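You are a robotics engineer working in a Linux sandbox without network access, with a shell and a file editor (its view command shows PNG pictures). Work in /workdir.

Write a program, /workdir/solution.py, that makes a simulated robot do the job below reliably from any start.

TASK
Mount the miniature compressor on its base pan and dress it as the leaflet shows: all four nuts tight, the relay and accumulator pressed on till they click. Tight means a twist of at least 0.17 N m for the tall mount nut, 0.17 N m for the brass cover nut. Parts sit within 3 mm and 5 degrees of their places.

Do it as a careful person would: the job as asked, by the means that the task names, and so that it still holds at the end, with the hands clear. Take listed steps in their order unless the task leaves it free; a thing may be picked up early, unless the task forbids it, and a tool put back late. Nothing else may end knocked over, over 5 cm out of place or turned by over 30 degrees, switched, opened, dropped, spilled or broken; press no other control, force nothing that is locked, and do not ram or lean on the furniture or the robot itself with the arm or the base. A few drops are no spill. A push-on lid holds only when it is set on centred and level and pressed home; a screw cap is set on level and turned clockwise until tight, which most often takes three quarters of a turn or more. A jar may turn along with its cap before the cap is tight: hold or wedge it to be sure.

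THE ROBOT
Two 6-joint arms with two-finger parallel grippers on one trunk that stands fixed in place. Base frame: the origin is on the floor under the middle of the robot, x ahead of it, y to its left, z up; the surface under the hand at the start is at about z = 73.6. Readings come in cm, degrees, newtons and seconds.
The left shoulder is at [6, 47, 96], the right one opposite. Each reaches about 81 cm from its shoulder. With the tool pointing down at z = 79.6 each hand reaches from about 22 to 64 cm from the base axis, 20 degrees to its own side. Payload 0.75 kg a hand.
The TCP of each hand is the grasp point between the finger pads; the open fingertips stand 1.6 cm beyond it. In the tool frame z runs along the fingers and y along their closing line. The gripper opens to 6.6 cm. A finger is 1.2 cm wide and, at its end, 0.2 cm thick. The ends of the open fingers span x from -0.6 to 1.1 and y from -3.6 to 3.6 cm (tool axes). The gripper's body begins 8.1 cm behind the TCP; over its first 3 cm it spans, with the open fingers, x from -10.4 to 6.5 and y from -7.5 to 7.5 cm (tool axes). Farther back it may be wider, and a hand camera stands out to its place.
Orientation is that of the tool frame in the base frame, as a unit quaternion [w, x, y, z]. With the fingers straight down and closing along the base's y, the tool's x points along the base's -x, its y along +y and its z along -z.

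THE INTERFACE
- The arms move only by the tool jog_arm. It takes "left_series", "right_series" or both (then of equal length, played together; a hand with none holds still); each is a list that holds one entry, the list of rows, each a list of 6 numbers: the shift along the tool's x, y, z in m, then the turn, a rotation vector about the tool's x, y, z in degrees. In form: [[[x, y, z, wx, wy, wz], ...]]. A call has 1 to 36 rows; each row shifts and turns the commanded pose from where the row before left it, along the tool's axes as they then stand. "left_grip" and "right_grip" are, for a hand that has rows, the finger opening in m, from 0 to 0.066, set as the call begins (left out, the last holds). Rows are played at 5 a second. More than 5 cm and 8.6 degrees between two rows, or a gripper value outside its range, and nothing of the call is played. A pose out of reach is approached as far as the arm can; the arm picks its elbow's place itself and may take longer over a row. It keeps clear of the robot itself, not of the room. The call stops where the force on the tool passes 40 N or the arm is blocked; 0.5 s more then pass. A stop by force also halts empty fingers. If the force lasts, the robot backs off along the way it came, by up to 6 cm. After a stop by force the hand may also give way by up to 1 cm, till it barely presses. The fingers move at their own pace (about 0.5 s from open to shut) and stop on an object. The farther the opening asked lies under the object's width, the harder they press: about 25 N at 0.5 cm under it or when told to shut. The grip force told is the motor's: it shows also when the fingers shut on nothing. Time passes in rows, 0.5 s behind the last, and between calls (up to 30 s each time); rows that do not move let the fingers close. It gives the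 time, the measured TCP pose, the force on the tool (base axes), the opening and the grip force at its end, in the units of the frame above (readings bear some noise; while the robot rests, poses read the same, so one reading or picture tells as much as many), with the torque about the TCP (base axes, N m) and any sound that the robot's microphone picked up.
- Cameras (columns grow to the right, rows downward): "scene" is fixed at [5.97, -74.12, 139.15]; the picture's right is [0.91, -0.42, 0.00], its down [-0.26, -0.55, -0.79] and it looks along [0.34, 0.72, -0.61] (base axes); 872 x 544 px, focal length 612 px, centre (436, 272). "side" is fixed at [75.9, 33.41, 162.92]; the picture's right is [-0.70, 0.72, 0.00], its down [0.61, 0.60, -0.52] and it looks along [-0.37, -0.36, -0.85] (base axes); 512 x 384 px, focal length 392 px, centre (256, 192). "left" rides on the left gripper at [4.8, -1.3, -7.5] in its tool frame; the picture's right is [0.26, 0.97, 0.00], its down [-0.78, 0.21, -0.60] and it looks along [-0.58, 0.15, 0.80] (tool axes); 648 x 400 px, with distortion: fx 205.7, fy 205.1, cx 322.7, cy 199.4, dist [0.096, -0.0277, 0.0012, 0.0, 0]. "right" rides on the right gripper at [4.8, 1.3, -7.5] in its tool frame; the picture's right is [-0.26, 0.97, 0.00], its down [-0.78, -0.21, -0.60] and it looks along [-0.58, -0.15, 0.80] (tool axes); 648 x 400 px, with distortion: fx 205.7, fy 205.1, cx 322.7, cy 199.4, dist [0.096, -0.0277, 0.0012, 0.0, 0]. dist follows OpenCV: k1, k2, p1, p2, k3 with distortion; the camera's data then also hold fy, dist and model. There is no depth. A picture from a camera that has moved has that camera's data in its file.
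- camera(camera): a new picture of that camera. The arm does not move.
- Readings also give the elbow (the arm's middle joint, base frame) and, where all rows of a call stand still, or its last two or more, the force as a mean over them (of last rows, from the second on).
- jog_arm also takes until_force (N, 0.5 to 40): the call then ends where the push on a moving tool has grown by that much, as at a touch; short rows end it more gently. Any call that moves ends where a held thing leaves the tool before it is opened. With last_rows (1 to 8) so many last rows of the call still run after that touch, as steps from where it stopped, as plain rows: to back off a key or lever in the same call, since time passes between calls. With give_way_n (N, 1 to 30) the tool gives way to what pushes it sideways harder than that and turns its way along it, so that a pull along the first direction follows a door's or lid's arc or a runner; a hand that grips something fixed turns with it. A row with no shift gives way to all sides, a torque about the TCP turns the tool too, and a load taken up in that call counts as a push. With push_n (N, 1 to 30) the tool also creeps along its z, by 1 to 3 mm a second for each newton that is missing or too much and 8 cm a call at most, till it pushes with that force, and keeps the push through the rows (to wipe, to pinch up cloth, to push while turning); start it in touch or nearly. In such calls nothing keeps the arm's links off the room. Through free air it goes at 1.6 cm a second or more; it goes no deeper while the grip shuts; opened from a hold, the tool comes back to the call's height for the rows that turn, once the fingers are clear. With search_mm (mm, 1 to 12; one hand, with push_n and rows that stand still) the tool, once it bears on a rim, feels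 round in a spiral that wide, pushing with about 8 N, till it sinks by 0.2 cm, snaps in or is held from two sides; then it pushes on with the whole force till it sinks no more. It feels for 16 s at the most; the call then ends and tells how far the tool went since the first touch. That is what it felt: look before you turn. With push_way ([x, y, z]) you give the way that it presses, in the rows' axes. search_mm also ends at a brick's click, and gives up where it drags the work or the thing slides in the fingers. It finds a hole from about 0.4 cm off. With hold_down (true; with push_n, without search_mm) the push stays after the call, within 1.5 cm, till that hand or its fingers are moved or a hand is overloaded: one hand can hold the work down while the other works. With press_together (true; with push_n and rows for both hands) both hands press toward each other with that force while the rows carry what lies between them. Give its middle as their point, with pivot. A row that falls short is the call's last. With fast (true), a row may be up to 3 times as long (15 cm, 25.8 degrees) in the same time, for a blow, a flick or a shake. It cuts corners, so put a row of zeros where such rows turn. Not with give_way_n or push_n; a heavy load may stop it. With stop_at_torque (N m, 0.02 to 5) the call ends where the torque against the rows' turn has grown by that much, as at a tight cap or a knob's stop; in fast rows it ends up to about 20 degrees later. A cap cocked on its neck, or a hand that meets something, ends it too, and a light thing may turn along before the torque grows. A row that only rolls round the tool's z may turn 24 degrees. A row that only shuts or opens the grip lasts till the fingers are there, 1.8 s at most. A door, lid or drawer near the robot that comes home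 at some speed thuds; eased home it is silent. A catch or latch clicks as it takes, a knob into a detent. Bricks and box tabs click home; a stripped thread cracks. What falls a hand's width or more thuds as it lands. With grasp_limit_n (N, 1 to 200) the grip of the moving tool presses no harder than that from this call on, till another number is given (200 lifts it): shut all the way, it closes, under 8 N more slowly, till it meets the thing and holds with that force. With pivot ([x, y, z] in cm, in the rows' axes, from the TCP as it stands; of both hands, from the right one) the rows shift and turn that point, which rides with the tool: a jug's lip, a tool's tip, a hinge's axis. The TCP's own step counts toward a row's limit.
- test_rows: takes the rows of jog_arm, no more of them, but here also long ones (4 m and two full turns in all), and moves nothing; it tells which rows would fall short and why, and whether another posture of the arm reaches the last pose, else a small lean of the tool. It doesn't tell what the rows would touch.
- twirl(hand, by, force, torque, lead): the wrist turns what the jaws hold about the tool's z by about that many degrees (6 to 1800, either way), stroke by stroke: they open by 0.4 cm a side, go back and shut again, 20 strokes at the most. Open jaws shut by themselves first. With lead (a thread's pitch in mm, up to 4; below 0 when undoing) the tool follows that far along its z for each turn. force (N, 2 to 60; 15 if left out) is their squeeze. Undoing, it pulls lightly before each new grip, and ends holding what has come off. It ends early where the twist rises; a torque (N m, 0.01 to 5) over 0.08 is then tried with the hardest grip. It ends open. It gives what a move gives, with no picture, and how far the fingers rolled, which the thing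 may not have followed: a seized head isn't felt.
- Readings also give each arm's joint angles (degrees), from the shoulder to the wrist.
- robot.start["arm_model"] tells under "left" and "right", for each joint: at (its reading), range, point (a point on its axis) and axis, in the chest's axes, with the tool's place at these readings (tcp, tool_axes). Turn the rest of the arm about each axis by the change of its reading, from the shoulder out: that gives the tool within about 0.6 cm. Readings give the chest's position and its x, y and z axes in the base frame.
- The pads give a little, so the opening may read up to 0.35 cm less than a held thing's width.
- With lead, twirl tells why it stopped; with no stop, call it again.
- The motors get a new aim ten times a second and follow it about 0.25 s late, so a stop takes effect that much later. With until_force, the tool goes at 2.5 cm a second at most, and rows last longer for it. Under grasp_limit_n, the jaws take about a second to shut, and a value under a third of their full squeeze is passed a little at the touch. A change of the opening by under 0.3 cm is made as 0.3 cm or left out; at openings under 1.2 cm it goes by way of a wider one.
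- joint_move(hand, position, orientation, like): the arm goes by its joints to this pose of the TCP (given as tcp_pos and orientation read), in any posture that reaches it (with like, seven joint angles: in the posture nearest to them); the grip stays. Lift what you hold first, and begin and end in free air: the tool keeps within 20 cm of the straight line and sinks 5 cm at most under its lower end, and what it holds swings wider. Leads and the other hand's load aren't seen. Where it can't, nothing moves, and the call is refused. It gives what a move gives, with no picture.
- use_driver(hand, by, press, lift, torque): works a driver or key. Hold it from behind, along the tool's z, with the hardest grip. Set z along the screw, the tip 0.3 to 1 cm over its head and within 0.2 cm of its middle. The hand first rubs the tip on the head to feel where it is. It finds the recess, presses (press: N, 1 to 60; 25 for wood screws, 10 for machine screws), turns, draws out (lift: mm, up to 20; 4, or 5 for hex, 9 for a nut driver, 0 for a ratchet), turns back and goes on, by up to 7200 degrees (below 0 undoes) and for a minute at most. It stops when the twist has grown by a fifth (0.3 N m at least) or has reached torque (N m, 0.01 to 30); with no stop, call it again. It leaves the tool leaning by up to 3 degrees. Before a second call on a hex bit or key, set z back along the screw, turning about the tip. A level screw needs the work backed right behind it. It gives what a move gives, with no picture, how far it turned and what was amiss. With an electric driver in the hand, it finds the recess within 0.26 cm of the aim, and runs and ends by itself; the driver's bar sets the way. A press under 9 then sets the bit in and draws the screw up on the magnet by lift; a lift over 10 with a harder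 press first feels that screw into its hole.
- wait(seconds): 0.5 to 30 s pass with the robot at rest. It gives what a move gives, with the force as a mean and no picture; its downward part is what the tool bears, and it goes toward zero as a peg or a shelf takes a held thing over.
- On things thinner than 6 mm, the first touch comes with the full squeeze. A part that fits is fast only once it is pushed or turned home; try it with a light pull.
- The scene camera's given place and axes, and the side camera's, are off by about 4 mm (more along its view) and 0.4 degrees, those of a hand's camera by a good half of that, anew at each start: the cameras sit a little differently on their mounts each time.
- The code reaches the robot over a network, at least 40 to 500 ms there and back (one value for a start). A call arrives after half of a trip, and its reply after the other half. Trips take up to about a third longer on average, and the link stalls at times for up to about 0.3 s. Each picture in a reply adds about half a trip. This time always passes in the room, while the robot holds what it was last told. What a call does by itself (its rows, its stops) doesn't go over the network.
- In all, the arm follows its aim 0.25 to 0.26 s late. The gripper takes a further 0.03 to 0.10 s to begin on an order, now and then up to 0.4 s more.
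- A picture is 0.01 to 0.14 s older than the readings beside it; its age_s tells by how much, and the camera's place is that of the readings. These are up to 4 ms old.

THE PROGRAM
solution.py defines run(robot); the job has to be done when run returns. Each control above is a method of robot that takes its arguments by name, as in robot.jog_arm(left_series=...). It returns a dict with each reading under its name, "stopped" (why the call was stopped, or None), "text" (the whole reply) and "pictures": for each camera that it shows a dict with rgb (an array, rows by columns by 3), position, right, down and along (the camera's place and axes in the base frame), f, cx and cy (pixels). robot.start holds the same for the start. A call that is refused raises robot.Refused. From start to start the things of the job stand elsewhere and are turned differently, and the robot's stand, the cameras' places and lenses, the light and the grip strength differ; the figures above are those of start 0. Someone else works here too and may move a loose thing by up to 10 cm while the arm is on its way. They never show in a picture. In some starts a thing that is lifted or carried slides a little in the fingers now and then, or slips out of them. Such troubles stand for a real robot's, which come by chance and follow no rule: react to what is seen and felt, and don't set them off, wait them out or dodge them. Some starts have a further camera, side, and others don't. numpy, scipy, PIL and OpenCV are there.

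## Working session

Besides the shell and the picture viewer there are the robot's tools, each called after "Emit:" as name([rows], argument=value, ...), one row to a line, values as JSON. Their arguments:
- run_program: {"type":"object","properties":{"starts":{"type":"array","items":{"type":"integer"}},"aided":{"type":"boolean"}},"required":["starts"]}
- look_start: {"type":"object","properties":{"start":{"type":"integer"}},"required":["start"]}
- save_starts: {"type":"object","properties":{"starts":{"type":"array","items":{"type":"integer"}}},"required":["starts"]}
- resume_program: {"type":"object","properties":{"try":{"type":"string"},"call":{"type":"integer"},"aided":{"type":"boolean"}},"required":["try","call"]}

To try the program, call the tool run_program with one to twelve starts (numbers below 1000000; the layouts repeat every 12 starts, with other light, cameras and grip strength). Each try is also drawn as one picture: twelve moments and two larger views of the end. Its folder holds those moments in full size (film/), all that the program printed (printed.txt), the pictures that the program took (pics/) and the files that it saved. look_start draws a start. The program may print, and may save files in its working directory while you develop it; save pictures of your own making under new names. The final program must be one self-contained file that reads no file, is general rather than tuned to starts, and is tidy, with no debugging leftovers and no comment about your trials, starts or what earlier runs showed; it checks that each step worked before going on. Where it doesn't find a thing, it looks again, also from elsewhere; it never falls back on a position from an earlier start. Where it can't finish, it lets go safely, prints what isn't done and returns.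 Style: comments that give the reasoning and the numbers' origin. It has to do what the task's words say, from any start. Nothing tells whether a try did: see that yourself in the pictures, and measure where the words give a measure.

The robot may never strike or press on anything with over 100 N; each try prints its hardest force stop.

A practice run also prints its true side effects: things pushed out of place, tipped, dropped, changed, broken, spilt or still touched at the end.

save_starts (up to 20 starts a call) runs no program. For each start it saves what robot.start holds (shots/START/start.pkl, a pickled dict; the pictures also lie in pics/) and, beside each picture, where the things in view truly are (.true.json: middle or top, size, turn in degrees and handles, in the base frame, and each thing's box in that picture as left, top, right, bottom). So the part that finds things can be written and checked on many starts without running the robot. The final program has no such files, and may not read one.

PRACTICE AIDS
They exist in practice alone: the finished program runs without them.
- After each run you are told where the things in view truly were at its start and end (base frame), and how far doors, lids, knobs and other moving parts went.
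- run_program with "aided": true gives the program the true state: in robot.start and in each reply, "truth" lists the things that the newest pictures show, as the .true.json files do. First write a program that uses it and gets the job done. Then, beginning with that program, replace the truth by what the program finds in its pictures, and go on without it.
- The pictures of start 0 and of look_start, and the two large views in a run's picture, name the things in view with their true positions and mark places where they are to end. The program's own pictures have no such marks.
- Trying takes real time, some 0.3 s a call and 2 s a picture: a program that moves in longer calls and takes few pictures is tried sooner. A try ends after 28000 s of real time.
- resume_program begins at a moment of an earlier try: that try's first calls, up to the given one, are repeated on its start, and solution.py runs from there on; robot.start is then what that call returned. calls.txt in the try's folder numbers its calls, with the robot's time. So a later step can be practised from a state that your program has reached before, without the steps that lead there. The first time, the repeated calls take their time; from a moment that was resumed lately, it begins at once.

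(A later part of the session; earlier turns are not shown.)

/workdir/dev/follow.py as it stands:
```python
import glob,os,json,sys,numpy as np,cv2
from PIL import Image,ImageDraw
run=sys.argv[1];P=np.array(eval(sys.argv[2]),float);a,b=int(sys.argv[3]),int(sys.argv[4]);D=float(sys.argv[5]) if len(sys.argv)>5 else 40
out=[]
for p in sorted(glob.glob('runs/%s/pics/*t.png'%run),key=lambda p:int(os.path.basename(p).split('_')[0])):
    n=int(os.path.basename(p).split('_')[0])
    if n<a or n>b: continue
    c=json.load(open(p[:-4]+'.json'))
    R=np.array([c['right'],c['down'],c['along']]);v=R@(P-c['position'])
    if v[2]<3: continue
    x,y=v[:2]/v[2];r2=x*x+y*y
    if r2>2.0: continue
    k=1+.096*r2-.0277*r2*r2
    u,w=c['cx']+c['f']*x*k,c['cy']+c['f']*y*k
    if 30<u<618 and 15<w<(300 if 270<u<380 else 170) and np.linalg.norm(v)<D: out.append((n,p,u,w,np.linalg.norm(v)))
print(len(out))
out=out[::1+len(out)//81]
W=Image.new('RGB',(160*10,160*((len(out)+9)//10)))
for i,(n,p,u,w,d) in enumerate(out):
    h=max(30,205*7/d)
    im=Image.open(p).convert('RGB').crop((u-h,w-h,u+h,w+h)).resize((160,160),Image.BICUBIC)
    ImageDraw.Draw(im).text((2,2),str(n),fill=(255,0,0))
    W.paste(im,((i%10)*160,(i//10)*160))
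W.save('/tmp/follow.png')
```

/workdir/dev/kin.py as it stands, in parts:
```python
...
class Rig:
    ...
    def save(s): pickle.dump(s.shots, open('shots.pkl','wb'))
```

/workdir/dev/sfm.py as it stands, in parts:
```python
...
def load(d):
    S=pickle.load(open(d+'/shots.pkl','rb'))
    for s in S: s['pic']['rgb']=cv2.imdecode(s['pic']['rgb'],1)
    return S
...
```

View /tmp/m101.png

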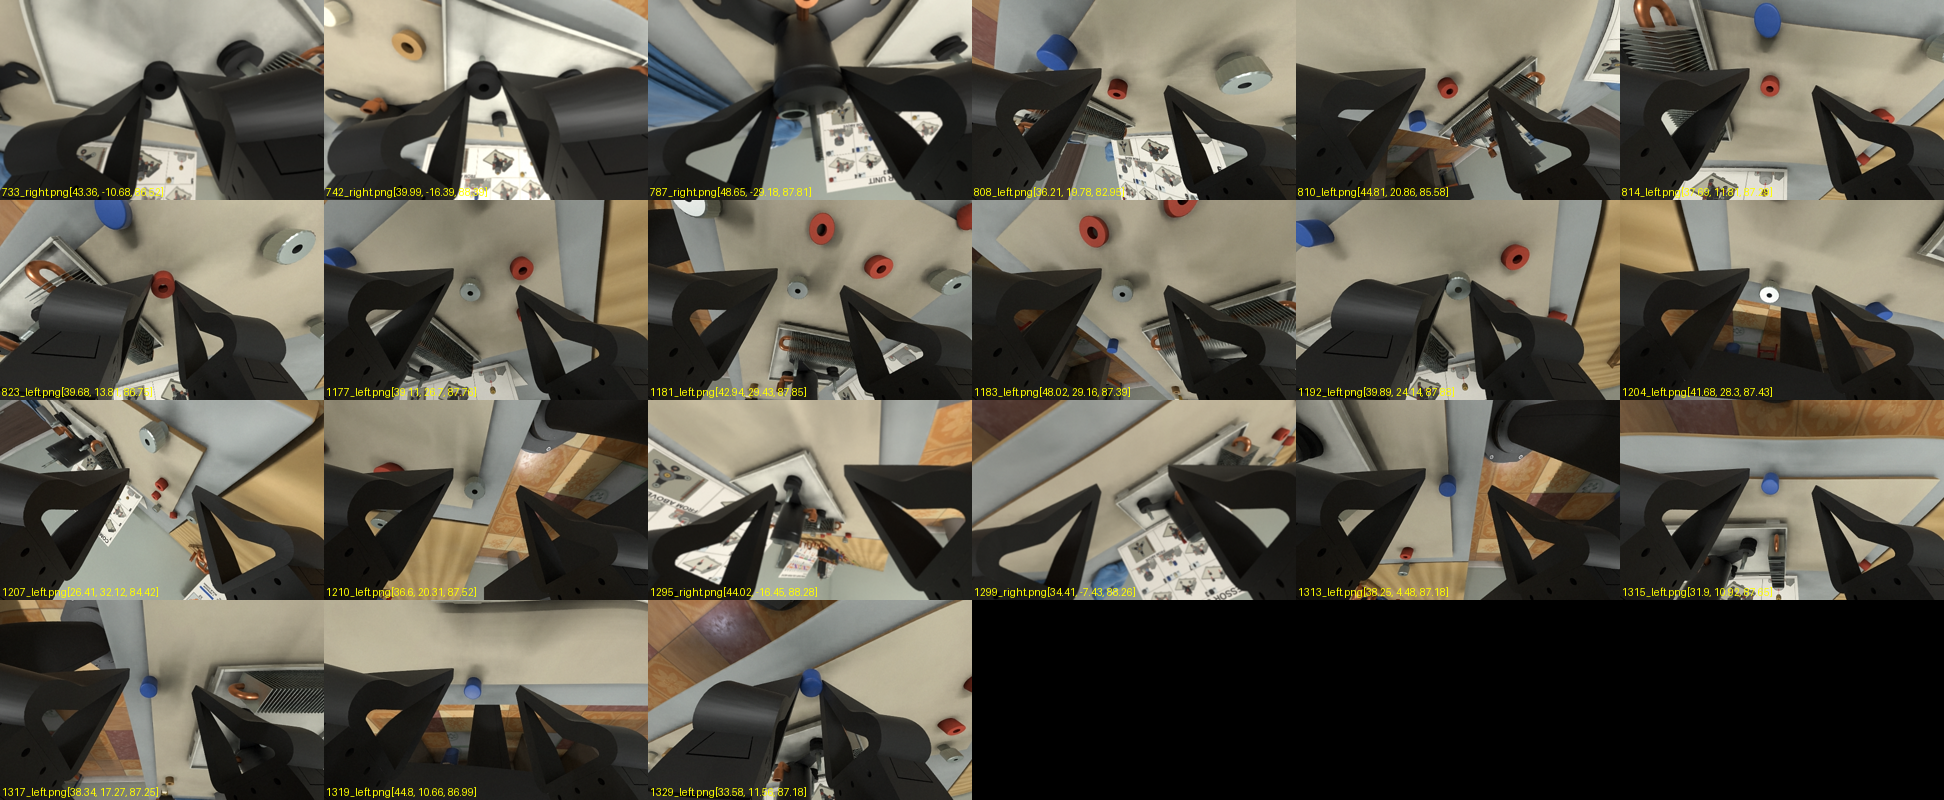

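```bash
cd /workdir && cat > dev/sheet.py <<'E'
import glob,os,json,sys
from PIL import Image,ImageDraw
run,a,b=sys.argv[1],int(sys.argv[2]),int(sys.argv[3]);Z=float(sys.argv[4]) if len(sys.argv)>4 else 999
hand=sys.argv[5] if len(sys.argv)>5 else 't'
f=[]
for p in sorted(glob.glob('runs/%s/pics/*%s.png'%(run,hand)),key=lambda p:int(os.path.basename(p).split('_')[0])):
    n=int(os.path.basename(p).split('_')[0]);c=json.load(open(p[:-4]+'.json'))
    if a<=n<=b and c['position'][2]<Z: f.append((p,c['position']))
print(len(f))
f=f[:35]
W=Image.new('RGB',(378*5,233*((len(f)+4)//5)))
for i,(p,q) in enumerate(f):
    im=Image.open(p).convert('RGB').resize((378,233));ImageDraw.Draw(im).text((2,220),os.path.basename(p)+str(q),fill=(255,255,0))
    W.paste(im,((i%5)*378,(i//5)*233))
W.save('/tmp/sheet.png')
E
python3 dev/sheet.py 045_start101 1185 1700 96 left
```

```text
84
```

View /tmp/sheet.png

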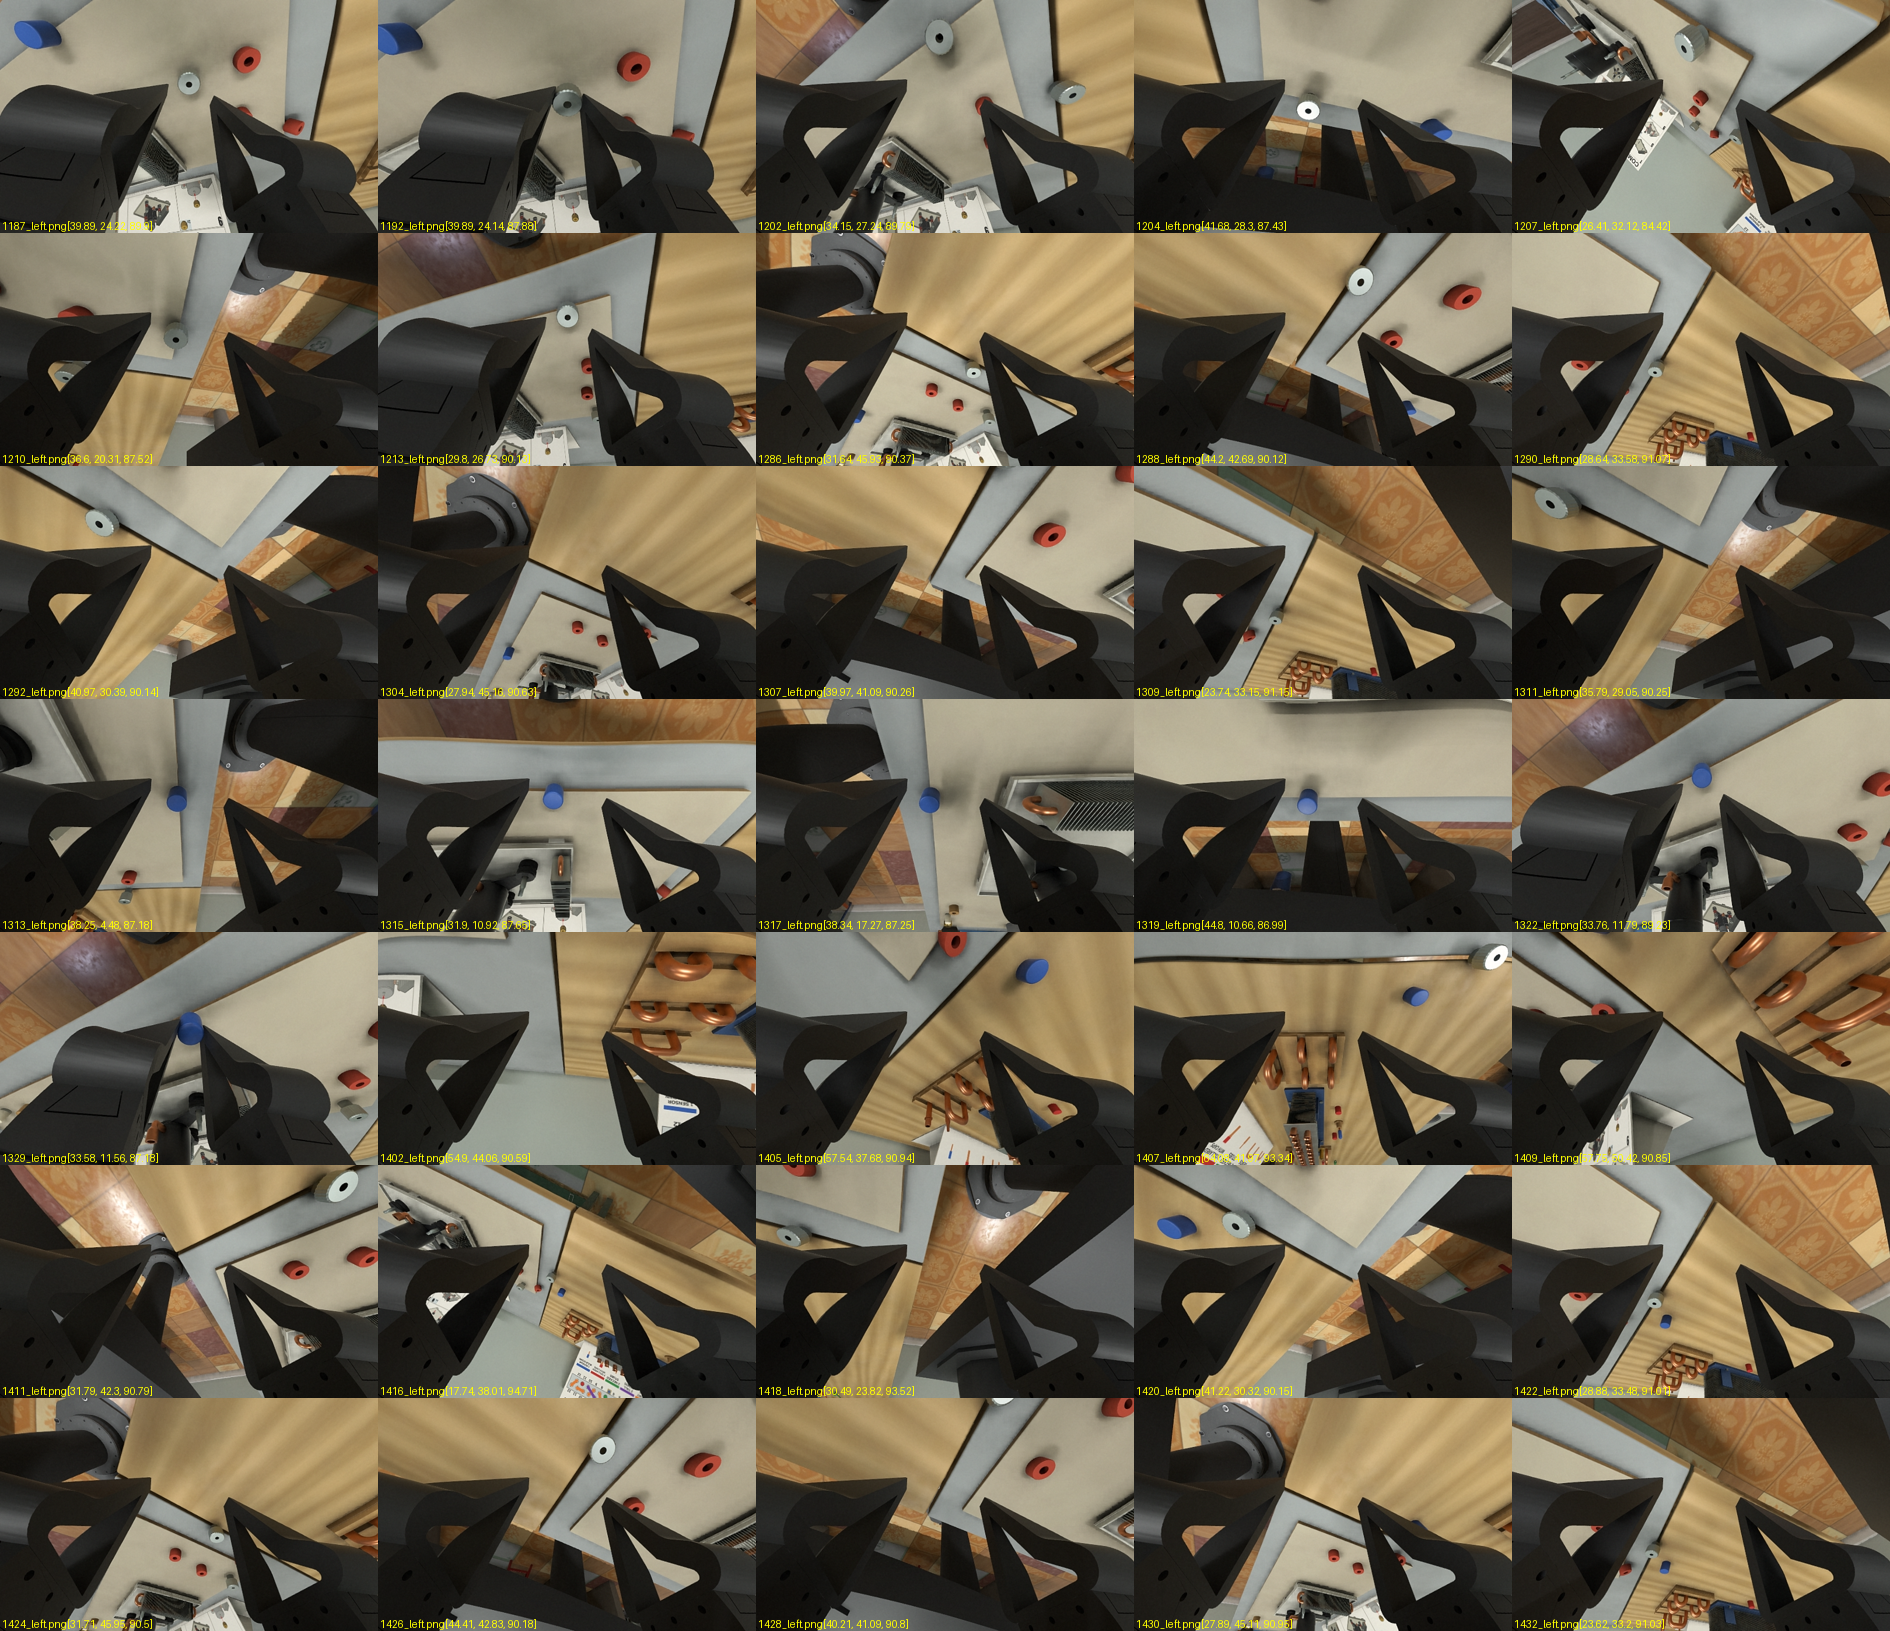

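```bash
cd /workdir && python3 dev/follow.py 045_start101 "34.4,26.2,76.1" 0 1260 36; python3 - <<'E'
from PIL import Image
d='/workdir/runs/045_start101/pics/'
L=[(1202,313,65),(1204,298,188),(1207,303,75),(1210,301,177),(1213,324,143),(1177,292,183)]
W=Image.new('RGB',(300*6,300))
for i,(n,u,v) in enumerate(L):
    W.paste(Image.open(d+'%d_left.png'%n).convert('RGB').crop((u-60,v-60,u+60,v+60)).resize((300,300),Image.BICUBIC),(300*i,0))
W.save('/tmp/z.png')
E
cd runs/045_start101; python3 - <<'E'
import glob,os
cams=[l.split() for l in open('calls.txt') if 'camera' in l]
pics=sorted({int(os.path.basename(p).split('_')[0]) for p in glob.glob('pics/*.png')})[1:]
print(len(cams),len(pics))
for c,p in zip(cams,pics):
    if 1185<=p<=1235: print(p,c)
E
```

```text
76
1315 1315
1187 ['1122', '2325.3', 's', 'camera']
1192 ['1127', '2332.2', 's', 'camera']
1202 ['1137', '2350.0', 's', 'camera']
1204 ['1139', '2355.7', 's', 'camera']
1207 ['1142', '2365.7', 's', 'camera']
1210 ['1145', '2376.6', 's', 'camera']
1213 ['1148', '2384.6', 's', 'camera']
1223 ['1158', '2404.3', 's', 'camera']
1225 ['1160', '2407.2', 's', 'camera']
1227 ['1162', '2410.5', 's', 'camera']
1229 ['1164', '2413.8', 's', 'camera']
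1231 ['1166', '2417.9', 's', 'camera']
1233 ['1168', '2421.8', 's', 'camera']
1235 ['1170', '2425.9', 's', 'camera']
```

View /tmp/follow.png

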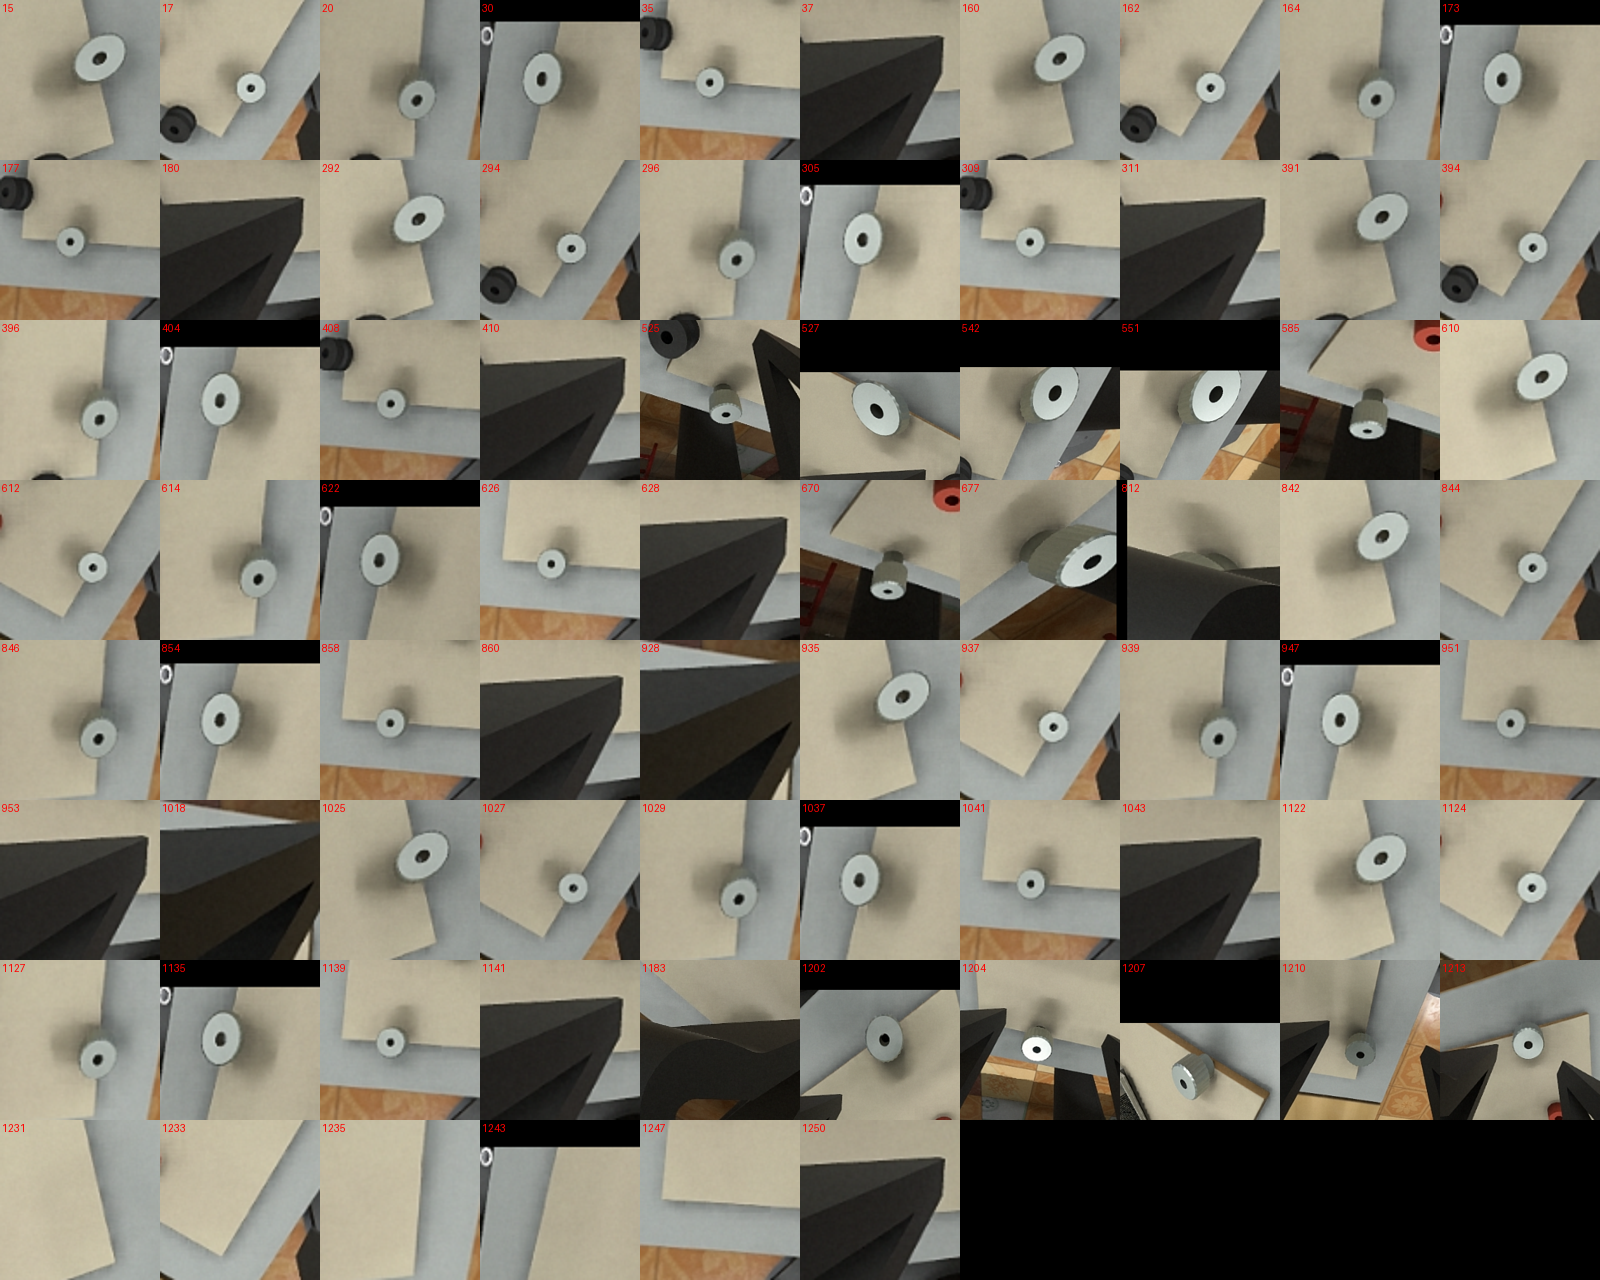

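View /tmp/z.png

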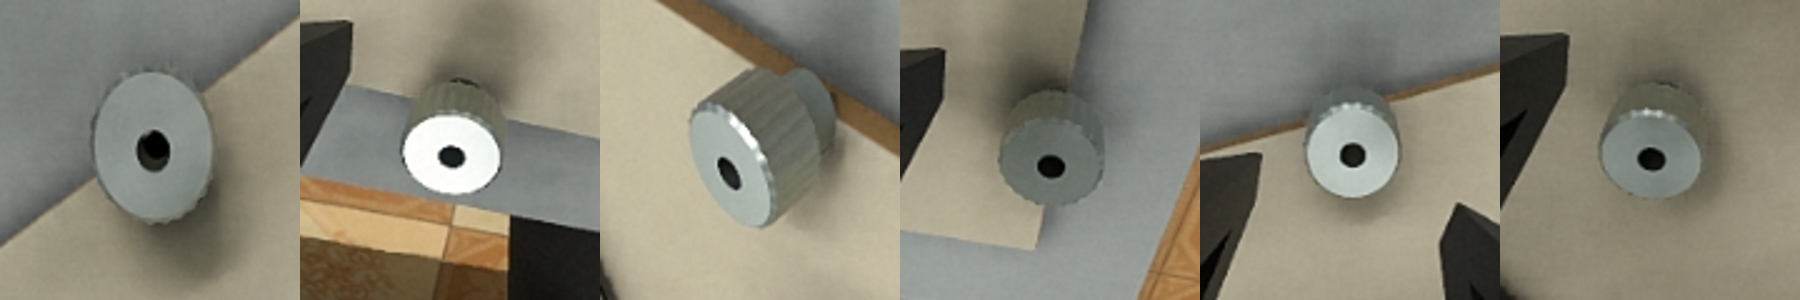

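```bash
cd /workdir && sed -n 1120,1160p runs/045_start101/calls.txt | paste - - - ; sed -n '/# Moves/,$p' src/30_arm.py | sed -n 1,200p
```

```text
1120 2321.4 s jog_arm	1121 2325.2 s jog_arm	1122 2325.3 s camera
1123 2326.9 s jog_arm	1124 2328.7 s jog_arm	1125 2330.3 s jog_arm
1126 2332.1 s jog_arm	1127 2332.2 s camera	1128 2336.2 s jog_arm
1129 2337.8 s jog_arm	1130 2339.0 s jog_arm	1131 2340.2 s jog_arm
1132 2341.5 s jog_arm	1133 2342.9 s jog_arm	1134 2345.3 s jog_arm
1135 2348.4 s jog_arm	1136 2350.0 s jog_arm	1137 2350.0 s camera
1138 2355.7 s jog_arm	1139 2355.7 s camera	1140 2363.6 s jog_arm
1141 2365.6 s jog_arm	1142 2365.7 s camera	1143 2373.5 s jog_arm
1144 2376.5 s jog_arm	1145 2376.6 s camera	1146 2380.0 s jog_arm
1147 2384.6 s jog_arm	1148 2384.6 s camera	1149 2386.2 s jog_arm
1150 2388.0 s jog_arm	1151 2389.6 s jog_arm	1152 2392.2 s jog_arm
1153 2392.9 s joint_move	1154 2394.7 s jog_arm	1155 2397.5 s jog_arm
1156 2401.5 s jog_arm	1157 2404.3 s jog_arm	1158 2404.3 s camera
1159 2407.2 s jog_arm	1160 2407.2 s camera	
    # Moves

    def send(self, rows, opening=None, **options):
        """Play rows, in as many calls as it takes. It ends early where the robot stops a call."""
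        if opening is not None:
            options[self.hand + "_grip"] = min(0.066, max(0.0, opening / 100))
        for first in range(0, len(rows), 36):
            self.note(self.robot.jog_arm(**{self.hand + "_series": [rows[first:first + 36]]}, **options))
            if self.stopped or "push_n" in options:
                stopped = self.stopped
                self.regain_command()
                self.stopped = stopped
                break

    def play(self, commands, **options):
        """Send joint commands as rows."""
        rows, T = [], self.chain.forward(self.command)
        for q in commands:
            start, end = T, self.chain.forward(q)
            count = row_count(start, end)
            for i in range(1, count + 1):
                before, T = T, between(start, end, i / count)
                step = inverse(before) @ T
                rows.append(np.concatenate([step[:3, 3] / 100, rotvec(step)]).round(7).tolist())
        self.command = np.array(commands[-1])
        self.send(rows, **options)

    def roll(self, by, pace=ROW_ROLL, still=0, **options):
        """Turn about the tool's z, clockwise as the wrist sees it, and then keep still for some rows."""
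        count = max(1, math.ceil(abs(by) / pace))
        self.command[5] += by * MIRROR[self.hand]
        self.send([[0.0] * 5 + [float(by / count)]] * count + [[0.0] * 6] * still, **options)

    def restate(self, q):
        """Rows are relative, so they carry any error in the command on; a joint move sets it anew."""
        T = self.chain.forward(q)
        x, y, z, w = spatial.transform.Rotation.from_matrix(T[:3, :3]).as_quat().tolist()
        self.command = np.array(q, float)
        try:
            self.note(self.robot.joint_move(hand=self.hand, position=T[:3, 3].tolist(), orientation=[w, x, y, z],
                                            like=np.insert(q, 2, 0.0).tolist()))
            self.command_known = not self.stopped
        except self.robot.Refused:
            self.command_known = False

    def regain_command(self):
        """Stay put. The robot moves the command by itself at a stop, in a push, and where it leads far."""
        self.way[:] = 0
        self.restate(self.holding(self.q))

    def without_shoulder(self, q, last):
        """The joints that give q's height and lean without raising the shoulder, and so farther out."""
        T = self.tool_at(q)
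        for shift in np.arange(0, 20, 0.05):
            q = self.joints_for(shifted(T, shift * unit((T[:3, 3] - self.chain.shoulder) * [1, 1, 0])))
            if q[1] >= last[1]:
                break
        return q

    def follow(self, goals, free=True, **options):
        """Pass through these joint readings. Each joint's command leads by what gravity and
        friction take; part of what a move through free air still misses is added to the next."""
        last, commands = self.q, []
        for q in goals:
            if self.weight and q[1] < last[1] and self.overreach(self.tool_at(last)) > 1.2:
                q = self.without_shoulder(q, last)
            self.way = np.clip(self.way + (q - last) / 0.2, -1, 1)
            last = q
            commands.append(self.holding(q) + FRICTION_LEAD * (1 + self.weight / 16) * self.way)
        self.play(commands, **options)
        if free and not self.stopped:
            if not self.command_known or np.abs(last - self.q + self.trim).max() > 1.3:
                log("   WATCHDOG", last - self.q, self.trim)
                self.restate(self.command)
            self.trim = np.clip(self.trim + 0.4 * (last - self.q), -1.2, 1.2)

    def glide(self, T, pace=1.0, start=None, **options):
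        """Go straight to T, by pace cm a row."""
        start = self.tool if start is None else start
        shares = eased(row_count(start, T, pace, min(ROW_TURN, 5 * pace)))
        self.follow([self.joints_for(between(start, T, t)) for t in shares], **options)

    def lift(self, height):
        """Rise straight up. A load holds the soft joints back, so the aim goes on by what is missing."""
        start, aim = self.tool, 0.0
        while self.miss(start)[2] < height - 0.4 and aim < height + 2.5:
            before, aim = aim, aim + height - self.miss(start)[2]
            self.glide(shifted(start, aim * UP), 0.5, shifted(start, before * UP), free=False)
            if self.stopped:
                break

    def miss(self, T, point=PAD):
        return apply(self.tool, point) - apply(T, point)

    def nudge(self, shift, point):
        """A small level step, made by waist and wrist alone: shoulder and elbow stick."""
        J = self.jacobian(self.q, point) * np.array([[10, 10, 0, 1, 1, 1]]).T
        change = np.zeros(6)
        change[[0, 3, 4, 5]] = np.linalg.lstsq(J[:, [0, 3, 4, 5]], [*(10 * shift[:2]), 0, 0, 0, 0], rcond=None)[0]
        self.trim += 0.5 * change
        self.play([self.command + change])

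    def settle(self, T, point=PAD, within=0.06, within_height=0.2):
        """Correct in free air until the given point of the tool is where T has it. A move
        scatters by 0.7 mm sideways and 2 mm in height, so this takes a few tries. Returns
        whether it came near at least."""
        for _ in range(10):
            miss = self.miss(T, point)
            if self.borne() > 7:
                break
            if abs(miss[2]) > within_height:
                self.glide(T, 0.4)
            elif norm(miss[:2]) > within:
                self.nudge(-0.9 * miss, point)
            else:
                break
        return norm(self.miss(T, point)) < 0.3 + within_height

    def pause(self, rows=3, **options):
        self.send([[0.0] * 6] * rows, **options)

    def set_opening(self, opening):
        self.pause(4, opening=opening)

    def squeeze(self, force=FULL_GRIP):
        self.pause(4 if force == FULL_GRIP else 6, opening=0.0, grasp_limit_n=force)

    # Moves in touch

    def rest(self, T=None, point=PAD, push=0.0):
        """Aim at T without a lead for friction, so that nothing creeps, and let a point of the tool
        press straight down. Merely aiming lower would also push sideways, as the joints give unevenly."""
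        q = self.q if T is None else self.joints_for(T)
        goal = self.holding(q) + self.lead_for(q, point, -push * UP)
        self.way[:] = 0
        self.play([self.command + share * (goal - self.command) for share in (0.4, 0.8, 1, 1)])

    def press(self, T, point, push):
        """Press down on what the tool touches, on the plumb line through T."""
        self.rest(shifted(T, self.miss(T, point)[2] * UP), point, push)

    def borne(self):
        """The force with which something bears the tool. Friction alone reads as up to 4 N."""
        return self.force[2] + self.weight

    def lower(self, T, point, lowest):
        """Sink along the plumb line through T till something bears the tool, or till it has passed
        the lowest height. Returns the height above T."""
        aim = self.miss(T, point)[2]
        while aim > lowest - 0.8 and self.miss(T, point)[2] > lowest and self.borne() < 5.5:
            step = min(0.4, self.miss(T, point)[2] - lowest + 0.15)
            self.follow([self.joints_for(shifted(T, (aim - share * step) * UP)) for share in (0.4, 0.75, 1)], free=False)
            aim -= step
            log("    lower", aim, self.miss(T, point), self.force)
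        return self.miss(T, point)[2]
```

```bash
cd /workdir && cmp solution.py final_041.py && cat > solution.py <<'E'
def run(robot):
    print(robot.start["stopped"])
    print(robot.start["text"][:1500])
    print(robot.wait(seconds=3)["text"][:900])
    for t in robot.camera(camera="left").get("truth", []):
        if "tall" in t["name"]:
            print(t)
E
```

```text
(no output)
```

Emit:
resume_program(try="045_start101", call=1152, aided=true)

```text
start 101: the program ran to its end; ended at 2396 s after 2 calls; force stops 2, the hardest at 40 N; side effects: mount nut on the floor; picture: runs/046_start101/film.png
truly, at the start (base frame, cm): miniature compressor middle [64.3, -24.2, 80.7], turned -79.0 degrees; black rubber mount middle [37.0, 32.8, 75.5], turned -130.0 degrees; red rubber bush middle [55.6, 36.6, 75.2], turned -99.0 degrees; black rubber mount middle [58.9, 20.2, 75.7], turned 125.0 degrees; red rubber bush middle [43.8, 29.0, 75.6], turned 154.0 degrees; black rubber mount middle [47.2, 35.6, 75.3], turned -65.0 degrees; red rubber bush middle [43.6, 11.9, 75.6], turned -89.0 degrees; overload protector middle [52.1, -19.0, 75.8], turned -135.0 degrees; round terminal cover middle [46.1, -12.9, 76.3], turned -82.0 degrees; tall mount nut middle [44.4, 22.7, 76.1], turned -106.0 degrees; tall mount nut middle [59.1, 31.3, 76.1], turned -172.0 degrees; tall mount nut middle [34.4, 26.2, 76.1], turned 155.0 degrees; suction accumulator middle [50.4, -38.1, 76.4], turned 84.0 degrees; blue start relay middle [37.4, 10.3, 75.9], turned 153.0 degrees; brass cover nut middle [38.1, -1.5, 75.1], turned 99.0 degrees; base pan middle [58.0, 1.1, 77.7], turned -79.0 degrees
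truly, at the end (base frame, cm): miniature compressor middle [56.8, 2.9, 83.7], turned -78.0 degrees; black rubber mount middle [50.8, 8.0, 76.9], turned 58.0 degrees; red rubber bush middle [55.6, 36.6, 75.2], turned -99.0 degrees; black rubber mount middle [62.6, 4.1, 76.9], turned 34.0 degrees; red rubber bush middle [43.8, 29.0, 75.6], turned 154.0 degrees; black rubber mount middle [53.3, -4.1, 76.9], turned 138.0 degrees; red rubber bush middle [51.4, 29.0, 75.6], turned -74.0 degrees; overload protector middle [47.2, -27.1, 75.8], turned -133.0 degrees; round terminal cover middle [69.7, -30.2, 76.3], turned -141.0 degrees; tall mount nut middle [45.1, 38.3, 75.2], turned -81.0 degrees; tall mount nut middle [59.0, 31.3, 76.1], turned -172.0 degrees; tall mount nut middle [51.0, 42.4, 1.2], turned 76.0 degrees; suction accumulator middle [50.3, -38.1, 76.4], turned 81.0 degrees; blue start relay middle [37.4, 10.2, 75.9], turned 153.0 degrees; brass cover nut middle [48.1, -31.4, 75.6], turned 71.0 degrees; base pan middle [56.3, 4.3, 77.7], turned -78.0 degrees
stopped in row 6 (left hand): the held thing left the tool; the commanded pose is now the measured one
clock: 2392.2
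left_tcp_pos: [34.51, 26.61, 80.36]
left_orientation: [-0.022, 0.135, 0.991, -0.003]
left_force: [1.0, -0.9, 0.1]
left_moment: [0.07, 0.05, -0.03]
left_gripper_width: 0.0
left_grip_force: 25.9
left_joint angles: [34.8, 19.1, 0.0, 118.3, 2.1, 44.7, 17.7]
left_elbow: [18.7, 38.2, 122.41]
right_tcp_pos: [33.3, -51.66, 109.47]
right_orientation: [0.008, 0.086, 0.996, 0.0]
right_force: [0.7, -0.1, 1.6]
right_moment: [0.06, 0.13, 0.01]
right_gripper_width: 6.57
right_grip_force: 0.0
right_joint angles: [-9.8, -15.8, 0.0, 100.2, 0.1, 94.8, 0.1]
right_elbow: [3.6, -46.6, 126.51]
left joints allow a turn about the tool's z of: [190.0, -150.0]
chest position: [-0.01, 0.0, 96.02]
chest axes: [[1.0, 0.0, 0.0], [0.0, 1.0, 0.0], [0.0, 0.0, 1.0]]
heard: thud
stops so far: 2, the hardest at 40 N
stopped in row 6 (left hand): the held thing left the tool; the commanded pose is now the measured one
clock: 2395.7
left_tcp_pos: [34.51, 26.61, 80.36]
left_orientation: [-0.022, 0.135, 0.991, -0.003]
left_force: [-0.4, -0.6, -0.3]
left_mean force: [0.9, -0.64, 0.01]
left_moment: [0.07, 0.07, -0.05]
left_gripper_width: 0.0
left_grip_force: 25.9
left_joint angles: [34.8, 19.1, 0.0, 118.3, 2.1, 44.7, 17.7]
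left_elbow: [18.7, 38.2, 122.41]
right_tcp_pos: [33.3, -51.67, 109.47]
right_orientation: [0.008, 0.086, 0.996, 0.0]
right_force: [0.6, -0.5, 1.3]
right_mean force: [0.44, -0.19, 0.78]
right_moment: [0.05, 0.13, 0.02]
right_gripper_width: 6.57
right_grip_force: 0.0
right_joint angles: [-9.8, -15.8, 0.0, 100.2, 0.1, 94.8, 0.1]
right_elbow: [3.6, -46.6, 126.51]
chest position: [-0.01, 0.0, 96.02]
chest axes: [[1.0, 0.0, 0.0], [0.0, 1.0, 0.0], [0.0, 0.0, 1.0]]
heard: thud
stops so far: 2, the hardest at 40 N
{'name': 'tall mount nut', 'centre': [45.1, 38.3, 75.2], 'size': [2.5, 2.5, 2.6], 'yaw': -81.0, 'tilt': 0, 'foot_top_z': [73.9, 76.5]}
{'name': 'tall mount nut', 'centre': [59.0, 31.3, 76.1], 'size': [2.5, 2.5, 2.6], 'yaw': -172.0, 'tilt': 0, 'foot_top_z': [74.8, 77.4]}
{'name': 'tall mount nut', 'centre': [51.0, 42.4, 1.2], 'size': [2.5, 2.5, 2.6], 'yaw': 76.0, 'tilt': 90, 'foot_top_z': [-0.5, 3.0]}
```

```bash
cd /workdir && cp final_041.py solution.py && cmp solution.py runs/045_start107/solution.py && wc -l solution.py
```

```text
2534 solution.py
```

```bash
cd /workdir && for d in runs/041_* runs/045_*; do cmp -s solution.py $d/solution.py || echo "DIFFERENT $d"; n=$(grep -c "Trying again" $d/printed.txt); [ $n -gt 0 ] && echo "$d: $(grep 'Trying again' $d/printed.txt | sort -u | cut -c18- | tr '\n' ' ') => $(tail -1 $d/printed.txt | cut -c1-40)"; done; grep -l "mounted and dressed" runs/041_*/printed.txt runs/045_*/printed.txt | wc -l; grep -n -E "open\(|pickle|truth|log\(" solution.py | head
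```

```text
runs/041_start87: the tall nut does not get tight.  => The compressor is mounted and dressed.
runs/041_start88: the right hand was stopped on its way. the tall nut has slid in the fingers. the tall nut is not in the fingers.  => Not mounted: tall nut, tall nut, accumul
runs/041_start90: the relay does not sit in its place.  => The compressor is mounted and dressed.
runs/045_start101: no loose tall nut was found. the brass nut is not where it was. the rubber mount is not in the fingers. the tall nut is not in the fingers.  => Not mounted: tall nut, accumulator, prot
runs/045_start105: the brass nut has slid in the fingers. the left hand was stopped on its way.  => The compressor is mounted and dressed.
runs/045_start106: the accumulator is not in the fingers.  => The compressor is mounted and dressed.
runs/045_start97: the pan could not be drawn into reach.  => The compressor is mounted and dressed.
runs/045_start98: the brass nut does not take the thread. the brass nut has slid in the fingers. the relay does not sit in its place.  => The compressor is mounted and dressed.
runs/045_start99: the red bush is not where it was.  => The compressor is mounted and dressed.
22
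1275:    picture = np.log(middle_layer([seen_colours(view, points) for view in views]) + 10)
1333:        layer = np.log(seen_colours(view, points) + 8)
1412:        return np.median([math.log((blue + 8) / (red + 8)) for red, _, blue in colours]) if len(colours) > 4 else math.nan
```

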